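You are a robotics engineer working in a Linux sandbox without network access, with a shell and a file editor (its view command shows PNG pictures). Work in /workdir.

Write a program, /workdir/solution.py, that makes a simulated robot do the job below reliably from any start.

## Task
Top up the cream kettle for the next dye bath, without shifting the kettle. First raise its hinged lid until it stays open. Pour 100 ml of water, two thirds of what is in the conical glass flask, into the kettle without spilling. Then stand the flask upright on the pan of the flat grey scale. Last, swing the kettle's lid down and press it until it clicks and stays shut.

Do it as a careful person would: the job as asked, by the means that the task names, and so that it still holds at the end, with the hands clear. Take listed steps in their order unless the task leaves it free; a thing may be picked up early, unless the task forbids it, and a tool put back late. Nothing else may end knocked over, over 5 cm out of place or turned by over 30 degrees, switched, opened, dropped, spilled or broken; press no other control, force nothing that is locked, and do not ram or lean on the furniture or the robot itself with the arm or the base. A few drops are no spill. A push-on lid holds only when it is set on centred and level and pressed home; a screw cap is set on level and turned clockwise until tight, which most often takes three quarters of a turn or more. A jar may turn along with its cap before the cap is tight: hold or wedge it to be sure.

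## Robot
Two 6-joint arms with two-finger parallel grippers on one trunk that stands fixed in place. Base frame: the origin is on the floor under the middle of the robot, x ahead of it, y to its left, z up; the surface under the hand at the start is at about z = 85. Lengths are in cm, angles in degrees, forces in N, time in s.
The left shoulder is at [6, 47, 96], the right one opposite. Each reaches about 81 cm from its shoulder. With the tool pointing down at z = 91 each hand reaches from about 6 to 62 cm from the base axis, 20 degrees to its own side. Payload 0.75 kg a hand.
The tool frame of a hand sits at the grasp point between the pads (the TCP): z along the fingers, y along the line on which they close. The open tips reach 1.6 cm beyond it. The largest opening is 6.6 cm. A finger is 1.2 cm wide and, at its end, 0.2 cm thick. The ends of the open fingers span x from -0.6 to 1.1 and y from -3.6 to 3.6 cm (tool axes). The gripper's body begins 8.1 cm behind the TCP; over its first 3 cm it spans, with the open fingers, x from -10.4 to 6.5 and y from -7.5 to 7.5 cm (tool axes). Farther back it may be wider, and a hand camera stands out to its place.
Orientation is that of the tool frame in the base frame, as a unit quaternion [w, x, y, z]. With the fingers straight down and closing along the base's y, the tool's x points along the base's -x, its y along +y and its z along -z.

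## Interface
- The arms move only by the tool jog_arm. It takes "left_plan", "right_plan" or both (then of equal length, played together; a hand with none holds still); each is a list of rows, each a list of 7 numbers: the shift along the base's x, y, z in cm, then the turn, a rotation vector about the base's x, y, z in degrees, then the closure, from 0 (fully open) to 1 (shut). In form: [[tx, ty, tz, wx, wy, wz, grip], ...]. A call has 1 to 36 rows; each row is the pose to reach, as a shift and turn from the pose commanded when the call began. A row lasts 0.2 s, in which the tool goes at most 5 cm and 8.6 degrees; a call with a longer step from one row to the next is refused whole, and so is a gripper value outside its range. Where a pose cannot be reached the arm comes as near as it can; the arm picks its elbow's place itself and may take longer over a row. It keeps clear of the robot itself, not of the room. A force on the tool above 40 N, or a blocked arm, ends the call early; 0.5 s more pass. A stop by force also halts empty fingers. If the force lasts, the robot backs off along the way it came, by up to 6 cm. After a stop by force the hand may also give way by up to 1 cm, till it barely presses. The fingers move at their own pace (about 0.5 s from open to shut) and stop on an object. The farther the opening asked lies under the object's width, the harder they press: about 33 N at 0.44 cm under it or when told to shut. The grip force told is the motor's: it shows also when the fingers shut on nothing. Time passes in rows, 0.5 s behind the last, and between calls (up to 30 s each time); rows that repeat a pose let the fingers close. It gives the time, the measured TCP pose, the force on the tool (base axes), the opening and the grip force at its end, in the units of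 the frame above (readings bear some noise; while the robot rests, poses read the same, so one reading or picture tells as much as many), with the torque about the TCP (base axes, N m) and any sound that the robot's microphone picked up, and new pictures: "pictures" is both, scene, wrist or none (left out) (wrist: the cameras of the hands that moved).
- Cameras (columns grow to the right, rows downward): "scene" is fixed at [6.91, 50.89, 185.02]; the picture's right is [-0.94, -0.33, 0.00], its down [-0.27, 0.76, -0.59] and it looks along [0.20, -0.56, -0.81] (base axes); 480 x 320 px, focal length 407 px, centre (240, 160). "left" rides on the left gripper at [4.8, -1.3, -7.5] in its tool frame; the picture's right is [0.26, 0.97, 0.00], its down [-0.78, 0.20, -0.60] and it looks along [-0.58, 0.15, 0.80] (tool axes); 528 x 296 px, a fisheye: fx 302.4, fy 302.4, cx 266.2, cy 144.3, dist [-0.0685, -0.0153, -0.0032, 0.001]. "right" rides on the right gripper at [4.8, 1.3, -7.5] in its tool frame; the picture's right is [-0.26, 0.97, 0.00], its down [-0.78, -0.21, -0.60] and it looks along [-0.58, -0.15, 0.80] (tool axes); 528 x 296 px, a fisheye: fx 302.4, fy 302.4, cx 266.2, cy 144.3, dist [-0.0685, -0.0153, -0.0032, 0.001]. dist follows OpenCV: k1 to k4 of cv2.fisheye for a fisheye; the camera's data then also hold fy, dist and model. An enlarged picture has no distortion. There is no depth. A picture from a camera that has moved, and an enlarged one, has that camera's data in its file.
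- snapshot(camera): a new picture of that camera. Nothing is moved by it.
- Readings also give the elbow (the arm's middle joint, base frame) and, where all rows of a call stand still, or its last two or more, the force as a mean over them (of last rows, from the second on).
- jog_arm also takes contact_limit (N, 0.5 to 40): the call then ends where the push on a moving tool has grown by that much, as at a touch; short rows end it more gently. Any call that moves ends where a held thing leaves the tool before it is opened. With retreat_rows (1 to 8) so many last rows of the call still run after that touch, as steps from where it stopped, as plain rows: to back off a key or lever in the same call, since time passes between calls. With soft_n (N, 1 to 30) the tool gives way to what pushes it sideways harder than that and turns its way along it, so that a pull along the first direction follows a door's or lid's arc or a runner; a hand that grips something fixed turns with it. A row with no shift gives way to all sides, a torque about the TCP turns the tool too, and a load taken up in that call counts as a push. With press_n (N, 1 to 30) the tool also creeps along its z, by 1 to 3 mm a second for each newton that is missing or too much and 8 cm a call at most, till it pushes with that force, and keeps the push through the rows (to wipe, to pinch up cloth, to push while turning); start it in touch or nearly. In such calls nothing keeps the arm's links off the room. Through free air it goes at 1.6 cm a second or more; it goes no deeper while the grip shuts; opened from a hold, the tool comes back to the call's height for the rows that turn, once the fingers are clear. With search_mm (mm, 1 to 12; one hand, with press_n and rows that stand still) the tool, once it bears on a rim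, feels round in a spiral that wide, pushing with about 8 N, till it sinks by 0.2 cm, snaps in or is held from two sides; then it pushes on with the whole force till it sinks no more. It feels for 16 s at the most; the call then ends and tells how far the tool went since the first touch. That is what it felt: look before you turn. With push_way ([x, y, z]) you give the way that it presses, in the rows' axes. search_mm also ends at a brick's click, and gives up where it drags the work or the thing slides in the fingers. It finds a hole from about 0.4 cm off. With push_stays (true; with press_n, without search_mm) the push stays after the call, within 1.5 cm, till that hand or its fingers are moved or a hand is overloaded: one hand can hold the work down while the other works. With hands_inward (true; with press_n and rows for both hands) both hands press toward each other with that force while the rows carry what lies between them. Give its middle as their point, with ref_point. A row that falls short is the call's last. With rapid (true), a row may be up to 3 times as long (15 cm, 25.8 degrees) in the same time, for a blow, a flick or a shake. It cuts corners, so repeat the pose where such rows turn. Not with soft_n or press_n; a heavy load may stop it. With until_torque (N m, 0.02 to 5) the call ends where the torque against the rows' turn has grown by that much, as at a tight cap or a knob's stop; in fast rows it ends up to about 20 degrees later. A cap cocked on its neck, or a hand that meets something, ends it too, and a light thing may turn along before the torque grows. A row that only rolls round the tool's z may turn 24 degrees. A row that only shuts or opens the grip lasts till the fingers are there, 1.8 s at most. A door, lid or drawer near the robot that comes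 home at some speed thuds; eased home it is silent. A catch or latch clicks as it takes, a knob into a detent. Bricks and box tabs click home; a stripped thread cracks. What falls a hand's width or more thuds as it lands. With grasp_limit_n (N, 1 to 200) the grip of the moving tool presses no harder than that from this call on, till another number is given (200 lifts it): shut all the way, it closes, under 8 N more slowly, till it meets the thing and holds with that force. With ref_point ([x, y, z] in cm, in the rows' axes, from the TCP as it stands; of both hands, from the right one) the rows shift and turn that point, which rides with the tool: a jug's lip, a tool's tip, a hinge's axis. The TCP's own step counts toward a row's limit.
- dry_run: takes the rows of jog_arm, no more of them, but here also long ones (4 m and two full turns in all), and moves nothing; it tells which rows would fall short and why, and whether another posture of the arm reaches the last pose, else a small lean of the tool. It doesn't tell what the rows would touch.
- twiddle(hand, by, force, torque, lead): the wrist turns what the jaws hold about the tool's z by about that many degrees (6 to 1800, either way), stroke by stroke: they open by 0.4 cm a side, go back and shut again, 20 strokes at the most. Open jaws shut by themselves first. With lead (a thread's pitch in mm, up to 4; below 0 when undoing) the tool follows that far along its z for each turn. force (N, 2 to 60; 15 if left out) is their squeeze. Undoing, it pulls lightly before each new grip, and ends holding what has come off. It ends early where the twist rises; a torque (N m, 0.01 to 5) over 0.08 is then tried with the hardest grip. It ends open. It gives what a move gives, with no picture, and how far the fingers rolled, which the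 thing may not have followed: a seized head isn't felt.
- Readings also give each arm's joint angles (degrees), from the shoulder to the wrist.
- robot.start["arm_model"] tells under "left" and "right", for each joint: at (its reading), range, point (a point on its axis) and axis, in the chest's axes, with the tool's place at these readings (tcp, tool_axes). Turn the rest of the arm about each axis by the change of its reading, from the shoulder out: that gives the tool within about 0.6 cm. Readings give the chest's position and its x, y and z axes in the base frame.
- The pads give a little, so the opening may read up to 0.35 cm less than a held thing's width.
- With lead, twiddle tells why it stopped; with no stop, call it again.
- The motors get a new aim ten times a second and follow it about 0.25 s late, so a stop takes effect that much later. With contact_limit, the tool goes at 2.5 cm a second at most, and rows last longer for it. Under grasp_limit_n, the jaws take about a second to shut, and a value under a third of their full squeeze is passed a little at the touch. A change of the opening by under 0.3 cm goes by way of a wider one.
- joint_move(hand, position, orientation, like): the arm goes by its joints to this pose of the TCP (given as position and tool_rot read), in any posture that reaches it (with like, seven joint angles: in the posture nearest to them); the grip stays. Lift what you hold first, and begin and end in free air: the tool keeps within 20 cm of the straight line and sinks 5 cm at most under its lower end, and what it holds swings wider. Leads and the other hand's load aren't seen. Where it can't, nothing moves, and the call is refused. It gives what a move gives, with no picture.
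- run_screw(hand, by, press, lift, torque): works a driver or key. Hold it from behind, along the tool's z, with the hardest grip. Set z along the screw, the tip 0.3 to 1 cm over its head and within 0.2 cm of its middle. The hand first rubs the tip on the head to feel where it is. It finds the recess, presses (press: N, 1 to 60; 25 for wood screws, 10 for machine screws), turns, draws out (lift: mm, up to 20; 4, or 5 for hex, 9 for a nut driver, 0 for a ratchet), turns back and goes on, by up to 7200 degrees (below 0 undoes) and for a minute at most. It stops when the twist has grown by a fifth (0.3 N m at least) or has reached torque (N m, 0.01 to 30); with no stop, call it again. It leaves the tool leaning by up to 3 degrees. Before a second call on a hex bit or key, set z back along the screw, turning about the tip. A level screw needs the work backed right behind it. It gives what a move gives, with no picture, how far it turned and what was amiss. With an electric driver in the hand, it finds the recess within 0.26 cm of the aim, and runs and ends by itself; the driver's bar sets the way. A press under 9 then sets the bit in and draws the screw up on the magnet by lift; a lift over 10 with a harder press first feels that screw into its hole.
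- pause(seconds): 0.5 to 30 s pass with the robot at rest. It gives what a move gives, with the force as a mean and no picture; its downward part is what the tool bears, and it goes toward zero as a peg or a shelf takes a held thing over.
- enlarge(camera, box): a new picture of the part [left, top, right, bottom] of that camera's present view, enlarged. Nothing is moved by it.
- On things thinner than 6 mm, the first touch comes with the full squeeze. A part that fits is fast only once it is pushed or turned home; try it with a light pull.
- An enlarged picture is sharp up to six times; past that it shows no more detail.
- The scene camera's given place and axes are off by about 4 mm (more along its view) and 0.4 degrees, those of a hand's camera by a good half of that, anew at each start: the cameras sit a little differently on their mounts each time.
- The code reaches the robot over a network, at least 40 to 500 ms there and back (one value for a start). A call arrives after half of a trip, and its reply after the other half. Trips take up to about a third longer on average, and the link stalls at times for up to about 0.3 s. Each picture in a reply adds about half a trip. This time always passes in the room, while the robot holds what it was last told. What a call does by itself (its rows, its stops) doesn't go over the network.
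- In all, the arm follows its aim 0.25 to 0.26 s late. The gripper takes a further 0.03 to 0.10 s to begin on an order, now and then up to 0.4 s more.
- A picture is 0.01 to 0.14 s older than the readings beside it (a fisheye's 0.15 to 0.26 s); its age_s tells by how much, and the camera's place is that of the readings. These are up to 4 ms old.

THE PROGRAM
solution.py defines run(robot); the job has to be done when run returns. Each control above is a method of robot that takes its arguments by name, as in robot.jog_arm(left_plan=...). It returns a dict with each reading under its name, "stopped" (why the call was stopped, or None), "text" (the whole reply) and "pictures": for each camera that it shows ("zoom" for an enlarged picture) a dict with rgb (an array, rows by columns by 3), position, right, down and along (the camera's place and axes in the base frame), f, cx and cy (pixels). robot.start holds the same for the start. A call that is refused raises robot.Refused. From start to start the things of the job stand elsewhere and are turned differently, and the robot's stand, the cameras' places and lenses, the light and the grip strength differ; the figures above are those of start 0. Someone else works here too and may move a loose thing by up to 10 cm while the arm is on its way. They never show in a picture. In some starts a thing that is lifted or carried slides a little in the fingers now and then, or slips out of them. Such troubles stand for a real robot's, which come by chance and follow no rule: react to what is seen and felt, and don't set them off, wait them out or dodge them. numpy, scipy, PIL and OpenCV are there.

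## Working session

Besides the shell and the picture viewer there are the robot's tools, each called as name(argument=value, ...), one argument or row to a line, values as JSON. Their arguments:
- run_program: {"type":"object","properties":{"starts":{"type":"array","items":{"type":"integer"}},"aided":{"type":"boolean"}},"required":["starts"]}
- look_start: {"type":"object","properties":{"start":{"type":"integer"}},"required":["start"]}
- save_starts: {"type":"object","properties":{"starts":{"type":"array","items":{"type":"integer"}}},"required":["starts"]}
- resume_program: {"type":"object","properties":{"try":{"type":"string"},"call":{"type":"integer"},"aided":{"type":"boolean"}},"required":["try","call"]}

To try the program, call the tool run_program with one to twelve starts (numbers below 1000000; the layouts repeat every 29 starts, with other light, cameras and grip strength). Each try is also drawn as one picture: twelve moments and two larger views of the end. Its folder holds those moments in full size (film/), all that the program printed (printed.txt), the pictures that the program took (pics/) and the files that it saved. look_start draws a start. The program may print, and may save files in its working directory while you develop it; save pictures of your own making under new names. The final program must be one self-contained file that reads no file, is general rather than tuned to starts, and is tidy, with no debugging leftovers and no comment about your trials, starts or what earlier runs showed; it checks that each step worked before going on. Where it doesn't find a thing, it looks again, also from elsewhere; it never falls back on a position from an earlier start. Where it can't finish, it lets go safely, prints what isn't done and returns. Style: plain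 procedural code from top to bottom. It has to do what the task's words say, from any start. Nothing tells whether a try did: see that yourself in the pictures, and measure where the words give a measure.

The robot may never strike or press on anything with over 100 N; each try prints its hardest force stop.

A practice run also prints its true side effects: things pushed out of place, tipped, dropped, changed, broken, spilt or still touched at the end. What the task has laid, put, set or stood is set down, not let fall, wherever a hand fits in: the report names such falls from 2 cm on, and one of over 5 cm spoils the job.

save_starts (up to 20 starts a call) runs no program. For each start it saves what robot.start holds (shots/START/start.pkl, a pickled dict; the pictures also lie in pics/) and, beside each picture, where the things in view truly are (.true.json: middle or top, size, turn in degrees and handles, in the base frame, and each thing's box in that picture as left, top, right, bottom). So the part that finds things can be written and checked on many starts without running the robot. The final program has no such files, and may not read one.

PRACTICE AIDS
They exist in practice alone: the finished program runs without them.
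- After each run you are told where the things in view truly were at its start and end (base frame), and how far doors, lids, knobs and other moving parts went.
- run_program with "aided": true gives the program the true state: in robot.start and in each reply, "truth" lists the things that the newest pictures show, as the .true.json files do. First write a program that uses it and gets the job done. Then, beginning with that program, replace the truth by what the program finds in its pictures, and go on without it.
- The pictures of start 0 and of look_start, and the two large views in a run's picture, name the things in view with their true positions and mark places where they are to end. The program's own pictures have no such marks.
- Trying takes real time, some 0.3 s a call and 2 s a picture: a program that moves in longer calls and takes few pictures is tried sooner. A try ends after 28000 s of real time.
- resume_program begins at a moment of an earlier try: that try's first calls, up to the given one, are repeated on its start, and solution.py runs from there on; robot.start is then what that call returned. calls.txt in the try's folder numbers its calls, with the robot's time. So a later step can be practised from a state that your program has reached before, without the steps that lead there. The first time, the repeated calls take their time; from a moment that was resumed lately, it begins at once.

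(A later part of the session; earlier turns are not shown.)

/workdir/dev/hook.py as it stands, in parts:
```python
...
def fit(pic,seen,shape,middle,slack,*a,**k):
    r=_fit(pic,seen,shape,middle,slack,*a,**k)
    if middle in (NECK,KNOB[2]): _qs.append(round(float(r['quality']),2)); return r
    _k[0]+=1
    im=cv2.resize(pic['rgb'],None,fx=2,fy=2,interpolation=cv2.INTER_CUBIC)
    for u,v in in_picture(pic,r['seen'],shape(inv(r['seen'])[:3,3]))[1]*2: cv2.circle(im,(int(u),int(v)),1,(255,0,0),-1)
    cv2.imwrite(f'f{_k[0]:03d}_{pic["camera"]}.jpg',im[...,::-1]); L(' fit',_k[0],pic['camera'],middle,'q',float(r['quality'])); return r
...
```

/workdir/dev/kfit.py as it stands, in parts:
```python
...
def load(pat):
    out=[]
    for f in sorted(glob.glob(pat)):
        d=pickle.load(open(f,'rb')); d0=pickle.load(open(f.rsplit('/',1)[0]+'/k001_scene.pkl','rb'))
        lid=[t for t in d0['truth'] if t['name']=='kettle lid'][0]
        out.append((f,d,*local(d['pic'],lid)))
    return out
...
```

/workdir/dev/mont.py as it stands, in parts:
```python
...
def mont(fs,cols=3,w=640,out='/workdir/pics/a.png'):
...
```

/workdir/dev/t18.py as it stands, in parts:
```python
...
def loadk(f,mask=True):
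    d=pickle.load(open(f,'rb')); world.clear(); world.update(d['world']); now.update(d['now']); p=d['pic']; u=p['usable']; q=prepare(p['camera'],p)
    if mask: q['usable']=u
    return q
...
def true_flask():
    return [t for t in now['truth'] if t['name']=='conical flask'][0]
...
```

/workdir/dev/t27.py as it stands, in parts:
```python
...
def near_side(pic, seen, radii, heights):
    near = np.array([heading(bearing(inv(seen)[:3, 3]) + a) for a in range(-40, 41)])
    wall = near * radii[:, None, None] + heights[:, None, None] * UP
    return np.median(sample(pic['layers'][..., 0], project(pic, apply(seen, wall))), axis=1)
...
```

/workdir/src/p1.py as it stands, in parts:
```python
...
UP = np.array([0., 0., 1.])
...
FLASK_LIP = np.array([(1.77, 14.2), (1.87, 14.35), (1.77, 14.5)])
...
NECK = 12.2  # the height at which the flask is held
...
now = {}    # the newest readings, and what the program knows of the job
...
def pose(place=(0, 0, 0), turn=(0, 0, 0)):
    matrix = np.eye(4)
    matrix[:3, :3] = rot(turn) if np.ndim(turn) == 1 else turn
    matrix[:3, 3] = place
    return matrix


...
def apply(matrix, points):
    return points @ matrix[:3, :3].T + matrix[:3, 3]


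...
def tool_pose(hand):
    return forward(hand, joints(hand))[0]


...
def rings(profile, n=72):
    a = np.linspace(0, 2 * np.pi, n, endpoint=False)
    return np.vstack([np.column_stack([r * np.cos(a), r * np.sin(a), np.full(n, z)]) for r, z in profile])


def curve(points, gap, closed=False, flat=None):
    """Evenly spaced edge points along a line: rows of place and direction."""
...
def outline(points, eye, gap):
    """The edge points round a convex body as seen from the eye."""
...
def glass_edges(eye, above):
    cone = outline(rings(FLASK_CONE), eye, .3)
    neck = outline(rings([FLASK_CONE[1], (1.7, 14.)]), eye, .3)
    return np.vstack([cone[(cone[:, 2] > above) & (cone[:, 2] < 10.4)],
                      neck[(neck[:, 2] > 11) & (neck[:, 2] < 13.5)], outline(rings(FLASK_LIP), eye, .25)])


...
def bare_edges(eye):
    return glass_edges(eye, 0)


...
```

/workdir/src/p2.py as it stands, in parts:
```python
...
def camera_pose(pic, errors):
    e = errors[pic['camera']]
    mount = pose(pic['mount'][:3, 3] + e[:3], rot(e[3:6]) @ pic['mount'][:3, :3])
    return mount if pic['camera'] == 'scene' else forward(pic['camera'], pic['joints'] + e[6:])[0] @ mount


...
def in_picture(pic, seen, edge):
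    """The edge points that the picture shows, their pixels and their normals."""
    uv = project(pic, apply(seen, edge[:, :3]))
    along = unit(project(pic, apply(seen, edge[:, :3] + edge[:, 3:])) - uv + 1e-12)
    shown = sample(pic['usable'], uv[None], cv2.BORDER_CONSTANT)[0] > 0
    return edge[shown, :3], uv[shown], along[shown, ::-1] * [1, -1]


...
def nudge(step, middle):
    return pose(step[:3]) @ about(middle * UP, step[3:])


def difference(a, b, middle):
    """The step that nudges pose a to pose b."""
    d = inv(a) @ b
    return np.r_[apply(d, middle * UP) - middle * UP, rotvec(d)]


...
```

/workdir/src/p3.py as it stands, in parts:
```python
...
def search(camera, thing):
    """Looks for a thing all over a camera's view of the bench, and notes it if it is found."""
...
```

```bash
cd /workdir/dev && cat > t28.py <<'EOF'
exec(open('t27.py').read().split('def chk')[0])
def chk(pic,hold,reaches,sl,pref=1.1):
    seen = inv(camera_pose(pic, world)) @ tool_pose('right')@inv(hold)
    slides = np.arange(-2.5, 1.5, .05); fits=[]
    for dx in (0,-.3,.3,-.6,.6,-.9,.9):
        s=seen@pose([dx,0,0])
        shade = near_side(pic, s, 0*slides+1.87, 14.42+slides)
        dip = np.minimum(shade[:-10], shade[10:]) - shade[5:-5]
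        fits.append(fit(pic, s @ pose(slides[5:-5][dip.argmax()] * UP), bare_edges, NECK, sl, reaches))
    best = max(fits, key=lambda found: found['quality'] * (pref if found is fits[0] else 1))
    return inv(nudge(difference(seen, best['seen'], NECK) * [1, 0, 1, 0, 1, 0], NECK)) @ hold,best['quality']
files=pickle.load(open('/tmp/holds.pkl','rb'))
E={}
sl=[.2,.1,.2,.3,float(sys.argv[1]),.01]
for run,k,f in files:
    pic=loadk(f)
    if k==0: nominal=h=now['hold']
    h,q=chk(pic,h,(5,3,2.5),sl)
    tf=true_flask(); P=tool_pose('right')@inv(h)
    e=apply(inv(P),np.array(tf['centre']))-7.25*UP
    d=difference(inv(nominal),inv(h),NECK)
    E.setdefault(run,[]).append(f"{d[0]:+.1f},{d[2]:+.1f},{d[4]:+.0f}({e[0]:+.1f},{e[2]:+.1f})")
for r,v in E.items(): print(r[4:],*v)
EOF
python3 t28.py 1 > /tmp/a0 & python3 t28.py 2.5 >/tmp/a1; wait; cat /tmp/a0; echo; cat /tmp/a1
```

```text
start0 +0.0,+0.2,-0(-0.1,+0.1) +0.1,+0.2,-0(-0.0,+0.1) +0.1,+0.2,-0(-0.2,+0.2) -0.1,+0.3,-1(-0.0,+0.0) +0.0,+0.3,-1(-0.0,+0.1)
start1 -0.2,+0.2,-0(-1.0,+0.0) -0.2,+0.3,-1(-0.9,-0.1) -0.2,+0.2,-0(-0.8,-0.1) -0.2,+0.1,-1(-0.9,+0.1) -0.1,+0.2,-2(-1.2,+0.1) -0.2,+0.4,-1(-0.9,-0.2) -0.2,+0.3,-0(-0.8,-0.1) -0.2,+0.2,-1(-0.9,-0.1) -0.1,+0.2,-1(-1.2,-0.0)
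start3 +0.1,+0.3,+0(-0.4,-0.1) +0.2,+0.1,+1(-0.3,-0.2) +0.2,+0.2,+1(-0.2,-0.1) +0.2,+0.1,+1(-0.3,-0.2) +0.2,+0.1,+1(-0.4,-0.1) +0.2,+0.1,+1(-0.2,-0.3) +0.2,+0.2,+1(-0.2,-0.1) +0.1,+0.2,+1(-0.2,-0.3) +0.1,+0.3,+0(-0.3,-0.2)
start4 -0.0,+0.1,+0(-0.3,+0.0) -0.1,+0.2,-0(-0.2,-0.0) -0.0,+0.1,+0(-0.3,-0.1) -0.1,+0.1,-0(-0.2,+0.0) -0.0,+0.2,-0(-0.2,-0.0) -0.1,-0.0,-0(-0.3,+0.0) -0.0,+0.1,-0(-0.2,-0.2) -0.1,-0.0,+0(-0.3,+0.1) -0.0,+0.1,+0(-0.3,+0.0)
start5 -0.2,+0.2,-0(+0.1,+0.0) -0.2,+0.2,-0(-0.1,-0.0) -0.2,+0.1,-0(-0.1,-0.4) +0.3,-0.8,+1(-0.7,+0.9) -0.2,+0.2,-0(-0.1,+0.2)
start12 +0.0,+0.2,+0(+0.3,+0.0) -0.1,+0.2,+0(+0.2,-0.0) -0.3,+0.4,-0(+0.3,+0.3) -0.2,+0.2,+0(+0.2,-0.1) -0.1,+0.3,-0(+0.2,-0.1) -0.1,+0.3,+0(+0.2,-0.0) -0.3,+0.5,-0(+0.3,+0.3) -0.2,+0.3,+0(+0.3,-0.1) -0.1,+0.2,-0(+0.3,-0.0)
start13 -0.1,+0.0,-0(+0.3,+0.0) +0.1,+0.0,+0(-0.0,+0.2) -0.2,+0.1,+0(+0.1,+0.4) -0.0,+0.0,-0(-0.1,+0.3) -0.1,+0.0,-0(+0.4,+0.1) +0.0,+0.0,-0(-0.1,+0.2) +0.1,-0.1,-0(-0.1,+0.6) +0.1,-0.0,-1(-0.1,+0.2) -0.1,+0.0,-1(+0.3,+0.1)
start16 +0.6,-1.0,+1(-0.5,+1.0) +0.6,-1.1,+1(-0.6,+1.1) +0.6,-1.3,+1(-0.6,+0.8) +0.5,-1.1,+1(-0.6,+1.0) -0.3,-0.3,+2(+0.4,+0.3) -0.2,-0.3,+2(+0.3,+0.4) +0.4,-1.2,+1(-0.4,+0.8) +0.4,-0.9,+1(-0.4,+0.8) -0.2,-0.4,+1(+0.4,+0.4)
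start17 -0.0,-0.1,+1(-0.3,+0.2) +0.0,+0.1,+1(-0.4,+0.2) +0.0,+0.1,-0(-0.6,+0.2) -0.5,+0.3,+1(-0.1,+0.1) -0.3,+0.8,+1(-0.3,+0.1) -0.3,+0.8,+1(-0.4,+0.2) +0.5,+0.2,+2(-1.1,+0.8) -0.2,+0.7,+2(-0.6,+0.2) -0.2,+0.8,+3(-0.3,+0.1)
start19 -0.0,-0.1,-1(-0.2,+0.1) -0.0,-0.3,-0(-0.6,+0.6) -0.4,+0.2,-1(-0.3,+0.1) +0.5,-0.8,+1(-1.0,+1.2) +0.6,-0.8,+2(-0.8,+1.0)
start2 -0.4,+0.3,-1(-0.4,-0.2) -1.0,+0.2,-0(-0.2,+0.3) -1.0,+0.2,-0(-0.3,+0.1) -1.0,+0.0,-0(-0.3,+0.4) -0.6,-0.1,-1(-0.5,+0.3)
start6 -0.1,+0.0,-0(+0.1,+0.1) -0.1,+0.1,-1(-0.1,+0.0) -0.1,+0.1,-0(-0.0,-0.3) -0.1,-0.1,-0(-0.1,+0.2) -0.2,+0.2,-1(-0.2,-0.0) -0.2,+0.0,-1(-0.1,+0.0) -0.1,+0.1,-0(-0.0,-0.4) -0.2,+0.0,-1(-0.1,+0.0) -0.2,+0.1,-1(-0.2,-0.0)
start7 -0.2,+0.0,-0(+1.2,-0.1) -0.2,+0.2,-0(+1.1,+0.0) +0.4,-0.8,+0(+0.5,+0.6) -0.2,+0.0,+0(+1.1,+0.1) -0.2,+0.1,-0(+1.0,+0.0)

start0 +0.0,+0.2,-0(-0.1,+0.1) +0.1,+0.2,-0(-0.0,+0.1) +0.1,+0.2,-0(-0.2,+0.2) -0.1,+0.3,-1(-0.0,+0.0) +0.0,+0.3,-1(-0.0,+0.1)
start1 -0.2,+0.2,-0(-1.0,+0.1) -0.2,+0.3,-1(-0.9,-0.1) -0.2,+0.2,-0(-0.8,-0.1) -0.2,+0.1,-1(-0.9,+0.1) -0.1,+0.2,-2(-1.2,+0.1) -0.2,+0.4,-1(-0.9,-0.2) -0.2,+0.3,+0(-0.7,-0.1) -0.2,+0.2,-1(-0.9,-0.1) -0.1,+0.2,-1(-1.2,-0.0)
start3 +0.1,+0.3,+0(-0.4,-0.1) +0.2,+0.1,+1(-0.3,-0.2) +0.2,+0.2,+1(-0.2,-0.1) +0.2,+0.1,+1(-0.3,-0.1) +0.2,+0.1,+1(-0.4,-0.1) +0.2,+0.1,+1(-0.2,-0.3) +0.2,+0.2,+1(-0.2,-0.1) +0.1,+0.2,+1(-0.2,-0.3) +0.1,+0.3,+0(-0.3,-0.2)
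start4 -0.0,+0.1,+0(-0.3,+0.0) -0.1,+0.2,-0(-0.2,-0.0) -0.0,+0.1,+0(-0.3,-0.1) -0.1,+0.1,-0(-0.2,+0.0) -0.0,+0.2,-0(-0.2,-0.0) -0.1,-0.0,-0(-0.3,+0.0) -0.0,+0.1,-0(-0.2,-0.2) -0.1,-0.0,+0(-0.3,+0.1) -0.0,+0.1,-0(-0.3,+0.0)
start5 -0.2,+0.2,-0(+0.1,+0.0) -0.2,+0.2,-0(-0.1,-0.0) -0.2,+0.1,-0(-0.1,-0.4) +0.3,-0.8,+1(-0.7,+0.9) -0.2,+0.2,-1(-0.1,+0.2)
start12 +0.0,+0.2,+0(+0.3,+0.0) -0.1,+0.2,+0(+0.2,-0.0) -0.3,+0.4,-0(+0.3,+0.3) -0.2,+0.2,+0(+0.2,-0.1) -0.1,+0.3,-0(+0.2,-0.1) -0.1,+0.3,+0(+0.2,-0.0) -0.3,+0.5,-0(+0.3,+0.3) -0.2,+0.3,+0(+0.3,-0.1) -0.1,+0.2,-0(+0.3,+0.0)
start13 -0.1,+0.0,-0(+0.3,+0.0) +0.0,+0.0,+0(-0.0,+0.2) -0.2,+0.1,+0(+0.1,+0.4) -0.0,+0.0,-0(-0.1,+0.3) -0.1,+0.0,-0(+0.4,+0.1) +0.0,+0.0,-0(-0.1,+0.2) +0.0,-0.1,+0(-0.0,+0.6) +0.1,-0.0,-1(-0.2,+0.2) -0.0,+0.0,-1(+0.3,+0.1)
start16 +0.3,-0.6,+0(-0.3,+0.7) +0.2,-0.8,+1(-0.3,+0.8) +0.6,-1.3,+1(-0.6,+0.8) +0.5,-1.0,+2(-0.5,+1.0) -0.3,-0.3,+2(+0.5,+0.3) -0.2,-0.3,+2(+0.3,+0.4) -0.1,-0.7,+2(+0.3,+0.4) -0.1,-0.5,+3(+0.3,+0.4) -0.2,-0.5,+3(+0.5,+0.5)
start17 -0.1,-0.1,+1(-0.2,+0.2) +0.0,+0.1,+1(-0.5,+0.2) +0.1,+0.1,-1(-0.6,+0.2) -0.5,+0.4,+1(+0.0,+0.1) -0.3,+0.8,+1(-0.2,+0.1) -0.3,+0.8,+1(-0.3,+0.2) +0.4,+0.2,+2(-1.1,+0.8) -0.2,+0.8,+2(-0.5,+0.2) +0.5,+0.4,+1(-1.2,+0.6)
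start19 +0.0,-0.1,-1(-0.3,+0.1) -0.0,-0.3,-0(-0.6,+0.6) -0.5,+0.2,+0(-0.2,+0.0) +0.4,-0.8,+2(-0.9,+1.2) +0.5,-0.8,+2(-0.7,+1.0)
start2 -0.4,+0.3,-1(-0.4,-0.2) -0.7,-0.1,-1(-0.6,+0.6) -0.6,-0.1,-3(-0.9,+0.4) -0.3,-0.4,-5(-1.3,+0.9) -0.9,+0.4,-5(-0.6,-0.2)
start6 -0.1,+0.0,-0(+0.1,+0.1) -0.1,+0.1,-1(-0.1,+0.0) -0.1,+0.1,-0(-0.0,-0.3) -0.1,-0.1,-0(-0.1,+0.2) -0.1,+0.2,-1(-0.2,-0.0) -0.2,+0.0,-1(-0.0,+0.0) -0.1,+0.1,-0(-0.0,-0.4) -0.2,+0.0,-1(-0.1,+0.0) -0.1,+0.1,-1(-0.4,-0.0)
start7 -0.2,+0.0,-0(+1.2,-0.1) -0.2,+0.3,-0(+1.1,+0.0) +0.3,-0.8,+1(+0.6,+0.6) -0.3,+0.1,+1(+1.3,+0.0) -0.3,+0.1,+0(+1.2,-0.0)
```

```bash
cd /workdir/dev && cat > t29.py <<'EOF'
exec(open('t27.py').read().split('def chk')[0])
files=pickle.load(open('/tmp/holds.pkl','rb'))
ims=[]
for run,k,f in files:
    pic=loadk(f)
    if k==0: nominal=now['hold']
    key=(run[4:],k)
    D={('start16',0):(-.2,-.2),('start5',3):(-.2,.1),('start7',2):(-.2,.1),('start19',3):(-.3,0),('start3',2):(.2,.2),('start13',4):(-.1,0)}
    if key not in D: continue
    seen = inv(camera_pose(pic, world)) @ tool_pose('right')@inv(nominal)@pose([D[key][0],0,D[key][1]])
    seen=fit(pic, seen, bare_edges, NECK, [.1,.1,.1,.3,1,.01], (4,3))['seen']
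    S=3; im=cv2.resize(pic['rgb'],None,fx=S,fy=S,interpolation=cv2.INTER_CUBIC)
    for e,c in ((bare_edges(inv(seen)[:3,3]),(255,0,0)),(curve(rings([(1.5,14.5)]),.25,True),(0,255,0))):
        for a,b in in_picture(pic,seen,e)[1]*S: cv2.circle(im,(int(a),int(b)),2,c,-1)
    ims.append((np.ascontiguousarray(im[:165*S,135*S:355*S]),str(key)))
mont(ims,3,600)
EOF
python3 t29.py
```

```text
(no output)
```

View /workdir/pics/a.png

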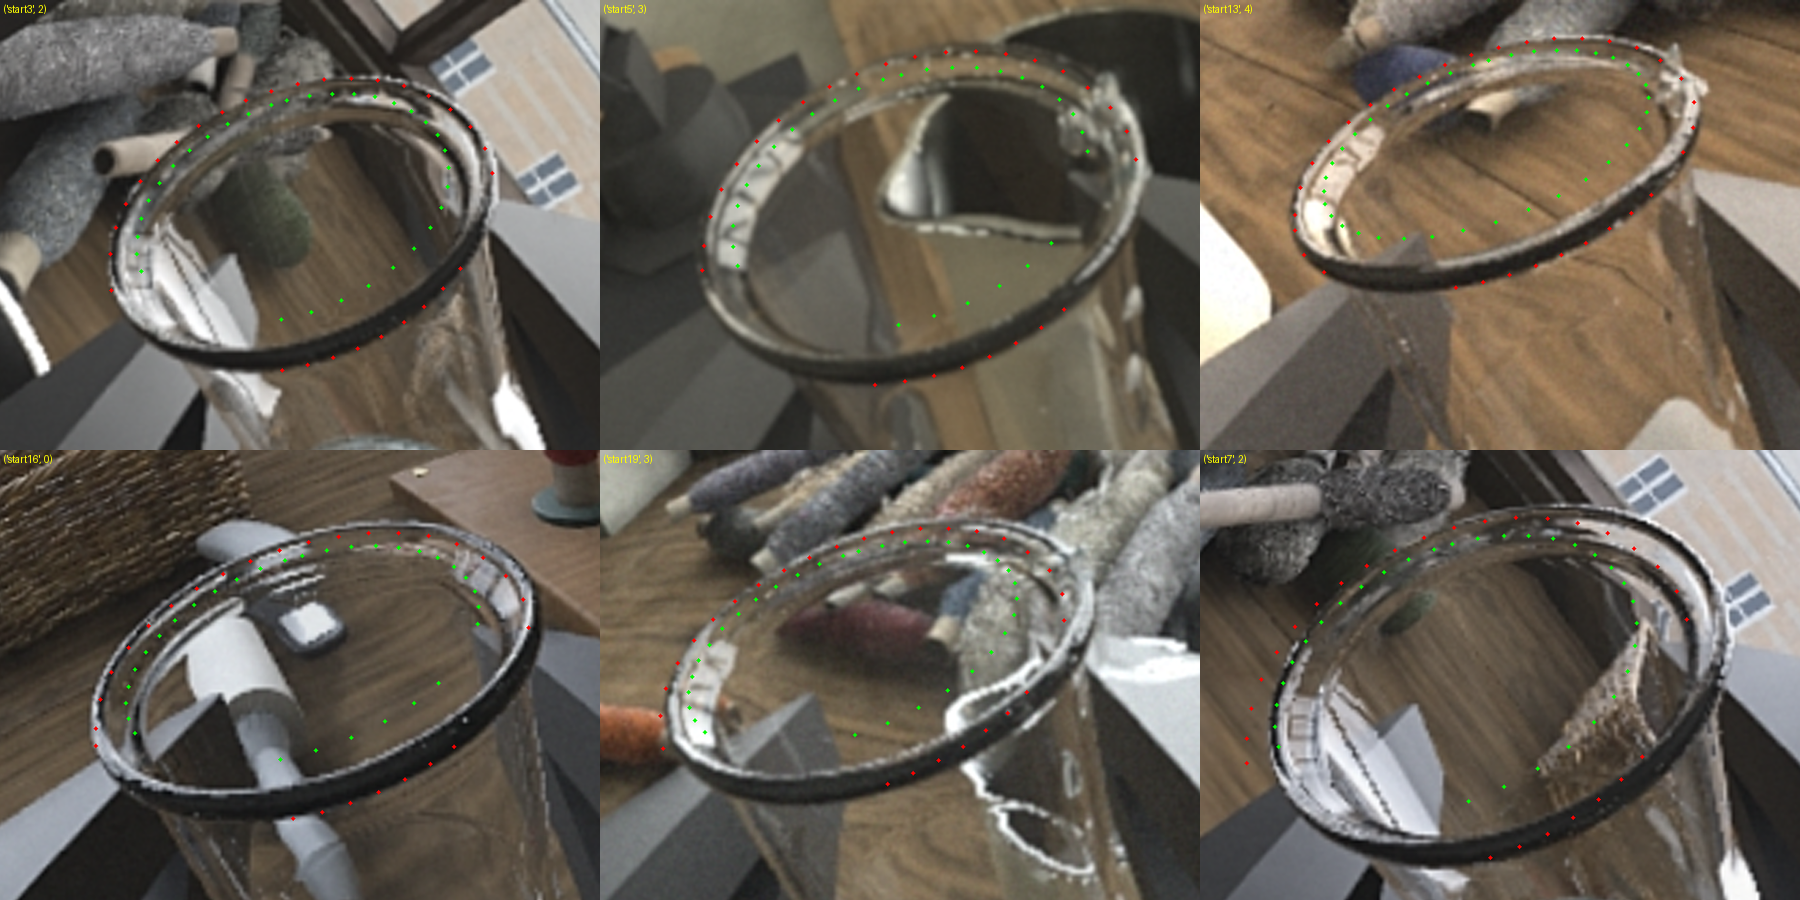

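```bash
cd /workdir/dev && cat > t28.py <<'EOF'
exec(open('t27.py').read().split('def chk')[0])
def held(eye):
    lip=outline(rings(FLASK_LIP), eye, .1)
    return np.vstack([glass_edges(eye,0),lip])
def chk(pic,hold,reaches,sl,shape,pref=1.1):
    seen = inv(camera_pose(pic, world)) @ tool_pose('right')@inv(hold)
    slides = np.arange(-2.5, 1.5, .05); fits=[]
    for dx,dy in itertools.product((0,-.35,.35,-.7,.7),(0,-.2,.2)):
        s=seen@pose([dx,dy,0])
        shade = near_side(pic, s, 0*slides+1.87, 14.42+slides)
        dip = np.minimum(shade[:-10], shade[10:]) - shade[5:-5]
        fits.append(fit(pic, s @ pose(slides[5:-5][dip.argmax()] * UP), shape, NECK, sl, reaches))
    def score(found):
        d=difference(seen,found['seen'],NECK)[0]
        return found['quality']*(1-.2*max(d,0)-.05*abs(d))
    best = max(fits, key=score)
    return inv(nudge(difference(seen, best['seen'], NECK) * [1, 0, 1, 0, 1, 0], NECK)) @ hold,best['quality']
files=pickle.load(open('/tmp/holds.pkl','rb'))
E={}
sl=[.2,.2,.2,1,1,.01]
for run,k,f in files:
    pic=loadk(f)
    if k==0: nominal=h=now['hold']
    h,q=chk(pic,h,(5,3,2.5),sl,(bare_edges,held)[int(sys.argv[1])])
    d=difference(inv(nominal),inv(h),NECK)
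    E.setdefault(run,[]).append(f"{d[0]:+.1f},{d[2]:+.1f},{d[4]:+.0f}")
for r,v in E.items(): print(r[4:],*v)
EOF
python3 t28.py 0 > /tmp/a0 & python3 t28.py 1 >/tmp/a1; wait; cat /tmp/a0; echo; cat /tmp/a1
```

```text
start0 -0.0,+0.2,-0 +0.0,+0.2,-1 -0.0,+0.3,-1 -0.1,+0.3,-1 -0.0,+0.3,-1
start1 -0.3,+0.3,+0 -0.3,+0.3,-0 -0.2,+0.3,-0 -0.3,+0.3,-1 -0.2,+0.3,-0 -0.2,+0.4,-0 -0.2,+0.3,-1 -0.2,+0.3,-0 -0.2,+0.3,-1
start3 +0.1,+0.3,+0 +0.2,+0.1,+1 +0.2,+0.2,+1 +0.2,+0.0,+1 +0.1,+0.2,+0 +0.2,+0.1,+1 +0.2,+0.2,+1 +0.2,-0.0,+1 +0.1,+0.3,+1
start4 -0.0,+0.1,+0 -0.1,+0.2,-0 -0.0,+0.1,+0 -0.1,+0.1,-0 -0.0,+0.2,+0 -0.2,+0.1,+0 +0.1,-0.0,+0 +0.1,-0.2,+0 -0.0,+0.1,-0
start5 -0.3,+0.3,+0 -0.2,+0.3,-0 -0.2,+0.0,+0 -0.4,+0.3,+0 -0.2,+0.3,-0
start12 -0.2,+0.4,+1 -0.2,+0.3,+1 -0.2,+0.4,+0 -0.3,+0.2,+0 -0.2,+0.4,+0 -0.2,+0.3,+0 -0.2,+0.3,+0 -0.2,+0.2,+0 -0.3,+0.3,+1
start13 -0.2,+0.1,+0 -0.0,+0.1,+1 -0.2,+0.1,+1 -0.1,+0.1,+1 -0.2,+0.1,+1 -0.1,+0.1,+1 -0.1,-0.0,+1 -0.3,+0.1,+1 -0.3,+0.1,+1
start16 -0.3,-0.1,+0 -0.5,-0.0,+0 -0.6,-0.2,+0 -0.5,+0.0,+0 -0.5,-0.1,+1 -0.4,-0.0,-0 -0.5,-0.2,-0 -0.4,-0.0,-1 -0.3,-0.1,-1
start17 +0.0,-0.1,+1 +0.0,+0.1,+1 +0.0,+0.1,+0 -0.5,+0.3,+1 -0.3,+0.8,+1 -0.4,+0.9,+2 -0.6,+1.0,+2 -0.3,+0.8,+3 -0.3,+0.8,+3
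start19 -0.3,+0.0,+0 -0.5,+0.1,+1 -0.5,+0.2,+0 -0.4,+0.1,-0 -0.5,+0.2,+0
start2 -0.5,+0.3,-1 -1.1,+0.4,-1 -1.0,+0.3,-2 -0.7,-0.1,-2 -1.0,+0.3,-3
start6 -0.2,+0.2,-1 -0.2,+0.2,-1 -0.1,+0.1,-0 -0.1,-0.1,-0 -0.2,+0.2,-1 -0.2,+0.1,-0 -0.1,+0.1,-0 -0.2,+0.0,-0 -0.2,+0.2,-0
start7 -0.3,+0.1,-0 -0.2,+0.2,-1 -0.2,+0.1,-0 -0.3,+0.1,-1 -0.3,+0.2,-1

start0 -0.0,+0.2,-1 +0.0,+0.2,-1 -0.0,+0.3,-1 -0.1,+0.3,-1 -0.1,+0.3,-1
start1 -0.3,+0.3,+1 -0.3,+0.4,+0 -0.3,+0.2,+0 -0.3,+0.3,-0 -0.3,+0.3,-0 -0.3,+0.4,-0 -0.3,+0.4,-0 -0.3,+0.3,-0 -0.2,+0.3,-0
start3 +0.1,+0.3,+0 +0.2,+0.1,+1 +0.2,+0.2,+1 +0.2,+0.0,+1 +0.0,+0.2,+1 +0.2,+0.1,+1 +0.2,+0.2,+1 +0.0,+0.2,+1 +0.1,+0.3,+1
start4 -0.0,+0.1,+0 -0.1,+0.2,-0 -0.0,+0.1,-0 -0.0,-0.0,+0 -0.0,+0.2,-0 -0.1,+0.0,-0 -0.1,+0.1,-0 -0.1,+0.1,-0 -0.0,+0.1,-0
start5 -0.3,+0.3,+1 -0.3,+0.3,+0 -0.3,+0.2,+0 -0.4,+0.3,+0 -0.2,+0.3,-0
start12 -0.2,+0.4,+1 -0.2,+0.3,+1 -0.2,+0.3,-0 -0.4,+0.4,-0 -0.3,+0.4,+0 -0.2,+0.3,+1 -0.3,+0.5,-0 -0.3,+0.3,+1 -0.3,+0.3,+1
start13 -0.1,+0.0,+0 -0.0,+0.0,+0 -0.2,+0.1,+1 -0.1,+0.0,+1 -0.1,+0.1,-0 -0.1,+0.1,+0 -0.2,+0.1,+0 -0.1,+0.0,+0 -0.3,+0.2,+1
start16 -0.4,+0.1,+0 -0.5,-0.0,+0 -0.5,-0.2,-0 -0.5,+0.0,-0 -0.6,+0.0,+0 -0.5,+0.0,+0 -0.4,-0.3,+1 -0.6,+0.1,+0 -0.6,+0.0,+0
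start17 -0.1,+0.0,+1 -0.1,+0.1,+1 +0.1,+0.1,-0 -0.3,+0.3,-1 -0.2,+0.7,+1 -0.3,+0.9,+1 -0.4,+0.8,+1 -0.3,+0.8,+3 -0.3,+0.8,+3
start19 -0.1,-0.0,-0 -0.4,+0.1,-0 -0.4,+0.2,-0 -0.3,+0.0,-1 -0.5,+0.2,-0
start2 -0.4,+0.3,-1 -1.1,+0.4,-1 -1.2,+0.4,-2 -1.1,+0.3,-3 -1.1,+0.4,-3
start6 -0.2,+0.2,-1 -0.2,+0.2,-0 -0.2,+0.1,+0 -0.2,+0.0,-1 -0.2,+0.2,-1 -0.2,+0.1,-0 +0.0,-0.1,-0 -0.2,+0.1,-0 -0.2,+0.1,-0
start7 -0.3,+0.1,-1 -0.2,+0.2,-1 -0.2,+0.1,-1 -0.3,+0.1,-0 -0.2,+0.1,-1
```

```bash
cd /workdir/runs && for d in 024_start[01345] 025_start*; do echo $d $(grep -A14 ">> stand_flask" $d/log.txt | grep -E "drive miss|call.* w 6" | sed -e 's/.*drive miss \(\[[^]]*\]\).*/\1/' -e 's/.*call.* w 6.*/OPEN/' | head -6); done; grep -A22 ">> stand_flask" 025_start17/log.txt | cut -c1-200
```

```text
024_start0 [0.5, 0.16, -0.36, -0.76, -0.03, -0.53] [-0.2, -0.1, 0.01, 0.42, 0.54, 0.16] [-0.32, -0.21, 0.25, 0.69, -0.09, 0.44] [-0.03, -0.07, 0.19, 0.18, 0.3, 0.35] [0.4, 0.26, -0.18, -0.5, 0.15, 0.17] OPEN
024_start1 [0.04, 0.02, -0.02, -0.19, -0.12, 0.13] [0.6, 0.25, -0.14, -0.01, 1.04, 0.22] OPEN OPEN [0.49, 0.1, -0.11, 0.25, 0.94, 0.6] OPEN
024_start3 [-0.02, 0.06, -0.02, -0.38, 0.1, -0.07] [0.69, -0.13, -0.21, 0.18, 0.74, -0.23] OPEN OPEN [0.44, -0.1, 0.01, 0.29, 0.54, -0.12] OPEN
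024_start4 [0.06, 0.08, -0.12, -0.31, 0.13, 0.04] [-0.05, -0.1, 0.04, 0.09, -0.28, 0.37] OPEN OPEN [0.57, 0.1, 0.1, -0.21, 0.91, -0.68] OPEN
024_start5 [-0.09, 0.02, -0.03, -0.13, -0.26, 0.46] [0.4, -0.14, -0.16, 0.03, 0.6, -0.1] OPEN OPEN [0.5, 0.07, -0.26, -0.09, 0.45, 0.05] OPEN
025_start12 [0.0, 0.07, -0.0, -0.16, -0.06, -0.06] [0.47, -0.11, -0.02, 0.1, 0.84, -0.03] OPEN OPEN [0.37, -0.0, -0.11, 0.0, 0.48, 0.39] OPEN
025_start13 [0.05, 0.0, -0.14, 0.02, -0.14, 0.03] [0.31, -0.09, -0.0, 0.1, 0.6, 0.26] OPEN OPEN [0.56, 0.09, -0.06, 0.18, 1.05, 1.6] OPEN
025_start16 [-0.04, 0.07, -0.14, 0.14, -0.21, 0.03] [0.46, 0.02, 0.01, -0.3, 0.62, -0.49] OPEN OPEN [0.55, 0.03, 0.19, -0.42, 0.59, 0.26] OPEN
025_start17 [-0.22, 0.03, -0.13, -0.04, -0.07, 0.55] [0.02, -0.03, 0.15, -0.06, 0.24, -0.32] [0.42, 0.06, -0.01, -0.2, 0.22, -0.33] OPEN OPEN [0.38, 0.1, -0.12, -0.02, 0.15, -0.74]
025_start19 [-0.19, 0.09, -0.02, -0.13, -0.08, -0.17] [0.44, -0.07, -0.1, 0.24, 0.41, 0.08] [-0.25, 0.22, 0.07, -0.04, -0.53, 0.13] [-0.11, -0.11, -0.02, 0.17, -0.19, 0.12] [0.44, -0.29, -0.07, 0.56, 0.52, -0.12] OPEN
025_start2 [0.68, 0.04, -0.24, 0.44, -0.05, 0.73] [-0.14, -0.02, 0.02, 0.18, -0.15, -0.27] [0.54, -0.07, -0.23, -0.05, 0.67, 0.12] OPEN OPEN [0.66, -0.02, -0.12, -0.35, 0.45, 0.66]
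025_start6 [-0.04, 0.01, -0.09, 0.13, 0.11, 0.01] [0.31, 0.09, -0.12, -0.16, 0.26, 0.25] OPEN OPEN [0.46, 0.15, -0.02, -0.57, 0.64, 0.58] OPEN
025_start7 [0.02, 0.01, -0.08, 0.31, 0.05, 0.19] [0.32, -0.1, -0.12, 0.3, 0.2, -0.18] OPEN OPEN [0.58, -0.17, -0.05, 0.55, 0.54, -0.51] OPEN
[181.8] >> stand_flask
[181.8] >> check_hold
[181.8] << check_hold None [0.56, 0.31, 0.29, 0.26, 0.24, 0.55, 0.4, 0.29, 0.15, 0.0, 0.51, 0.28, 0.4, 0.36, 0.26] {'lid': 81.8, 'kettle': [34.0, 15.2, -157.0], 'flask': [46.1, -10.3, 99.3, 0.0], 'sca
[181.8] HOLD [-0.29, -0.0, 0.77, 0.0, 0.0, 0.0] slope 8.1 pose [46.21, -9.93, 99.17] 0.85
[183.2]  call 150 jog_arm right 2 q [23, 57, 54, 77, 94, 75] F [4.0, 0.2, 3.3] w 3.06 29.2  
[183.2]   drive miss [-0.22, 0.03, -0.13, -0.04, -0.07, 0.55] dq [0.1, 3.3, 2.5, 0.2, -0.8, -4.8] lag [0.25, -0.76, 0.28, 0.96, -0.11, -0.38]
[183.9]  call 151 jog_arm right 1 q [24, 57, 54, 77, 94, 74] F [23.6, 9.5, -6.0] w 3.06 29.3  
[183.9]   drive miss [0.02, -0.03, 0.15, -0.06, 0.24, -0.32] dq [0.3, -0.3, 0.4, 0.4, -0.2, -0.9] lag [0.11, -3.23, -0.05, 0.68, 0.09, 0.15]
[185.7]  call 152 jog_arm right 6 q [24, 58, 54, 77, 94, 72] F [3.3, 2.4, 5.6] w 3.06 28.8  
[185.7]   drive miss [0.42, 0.06, -0.01, -0.2, 0.22, -0.33] dq [-0.1, 1.2, 0.3, -0.1, -0.3, -1.5] lag [-0.2, -0.42, -0.01, 0.14, -0.06, 0.07]
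[187.0]  call 153 jog_arm right 3 q [24, 59, 54, 77, 94, 72] F [-13.5, -5.1, 2.7] w 6.56 0.0  
[188.2]  call 154 jog_arm right 3 q [17, 60, 49, 75, 100, 74] F [-21.4, -5.4, 1.3] w 6.56 0.1  
[188.2]   drive miss [0.38, 0.1, -0.12, -0.02, 0.15, -0.74] dq [-6.2, 1.7, -5.7, -1.7, 6.5, 2.1] lag [-0.11, -0.74, -0.46, 0.22, 0.25, 0.38]
[188.2] << stand_flask   {'lid': 81.8, 'kettle': [34.0, 15.2, -157.0], 'flask': [45.9, -9.8, 94.0, 0.0], 'scale': [44.0, -10.0, 0.0]}
[189.4]  call 156 joint_move right 0 q [13, 42, 55, 56, 96, 57] F [22.2, 4.7, 2.8] w 6.56 0.1  
[190.6]  call 157 joint_move right 0 q [9, 22, 62, 36, 92, 40] F [18.0, 3.0, 8.3] w 6.56 0.1  
[191.7]  call 158 joint_move right 0 q [5, 4, 69, 16, 89, 23] F [13.6, 1.6, 10.8] w 6.56 0.0  
[192.8]  call 159 joint_move right 0 q [1, -15, 76, -3, 85, 5] F [7.3, 2.2, 12.4] w 6.56 0.1  
[192.8] << weigh   {'lid': 81.8, 'kettle': [34.0, 15.2, -157.0], 'flask': [45.9, -9.8, 94.0, 0.0], 'scale': [44.0, -10.0, 0.0]}
[192.8] SAVED weigh after call 159
[192.8] >> shut_lid
[192.8] >> take_knob
[194.7]  call 160 jog_arm left 3 q [0, -15, 74, -2, 85, -2] F [0.3, 0.5, 0.5] w 4.62 0.1  
```

```bash
cd /workdir/runs && grep -H "<< has_moved True" 02[2345]_start*/log.txt | cut -c1-170; for d in 024_start* 025_start*; do python3 - $d <<'EOF'
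import re,sys,ast
import numpy as np
prev={}; out=[]
for l in open(sys.argv[1]+'/log.txt'):
    if '<< take_flask' in l: break
    m=re.search(r"(\{'.*\})",l)
    if not m: continue
    d=ast.literal_eval(m.group(1))
    for k in('flask','kettle','scale'):
        if k in d:
            if k in prev and np.hypot(*(np.array(d[k][:2])-prev[k]))>1: out.append((l[:8],k,prev[k],d[k][:2]))
            prev[k]=d[k][:2]
print(sys.argv[1],out)
EOF
done
```

```text
024_start4/log.txt:[250.5] << has_moved True  {'lid': 81.8, 'kettle': [30.3, 2.6, -1.0], 'flask': [45.8, -19.9, 94.0, 0.0], 'scale': [44.0, -20.0, 0.0]}
024_start5/log.txt:[81.6] << has_moved True  {'lid': 82.0, 'kettle': [30.5, 10.0, 10.0], 'flask': [30.2, -36.6, 92.2, 0.0], 'scale': [44.0, -15.0, 0.0]}
024_start5/log.txt:[82.7] << has_moved True  {'lid': 82.0, 'kettle': [30.5, 10.0, 10.0], 'flask': [30.2, -36.6, 92.2, 0.0], 'scale': [44.0, -15.0, 0.0]}
025_start17/log.txt:[94.4] << has_moved True  {'lid': 82.0, 'kettle': [34.0, 15.2, -157.0], 'flask': [42.1, -27.3, 92.2, 0.0], 'scale': [44.0, -10.0, 0.0]}
025_start2/log.txt:[156.1] << has_moved True  {'lid': 81.8, 'kettle': [47.4, 14.4, -65.0], 'flask': [50.6, -14.8, 94.0, 0.0], 'scale': [49.0, -15.0, 0.0]}
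024_start0 []
024_start1 []
024_start2 []
024_start3 []
024_start4 []
024_start5 []
025_start12 []
025_start13 []
025_start16 []
025_start17 []
025_start19 []
025_start2 []
025_start6 []
025_start7 []
```

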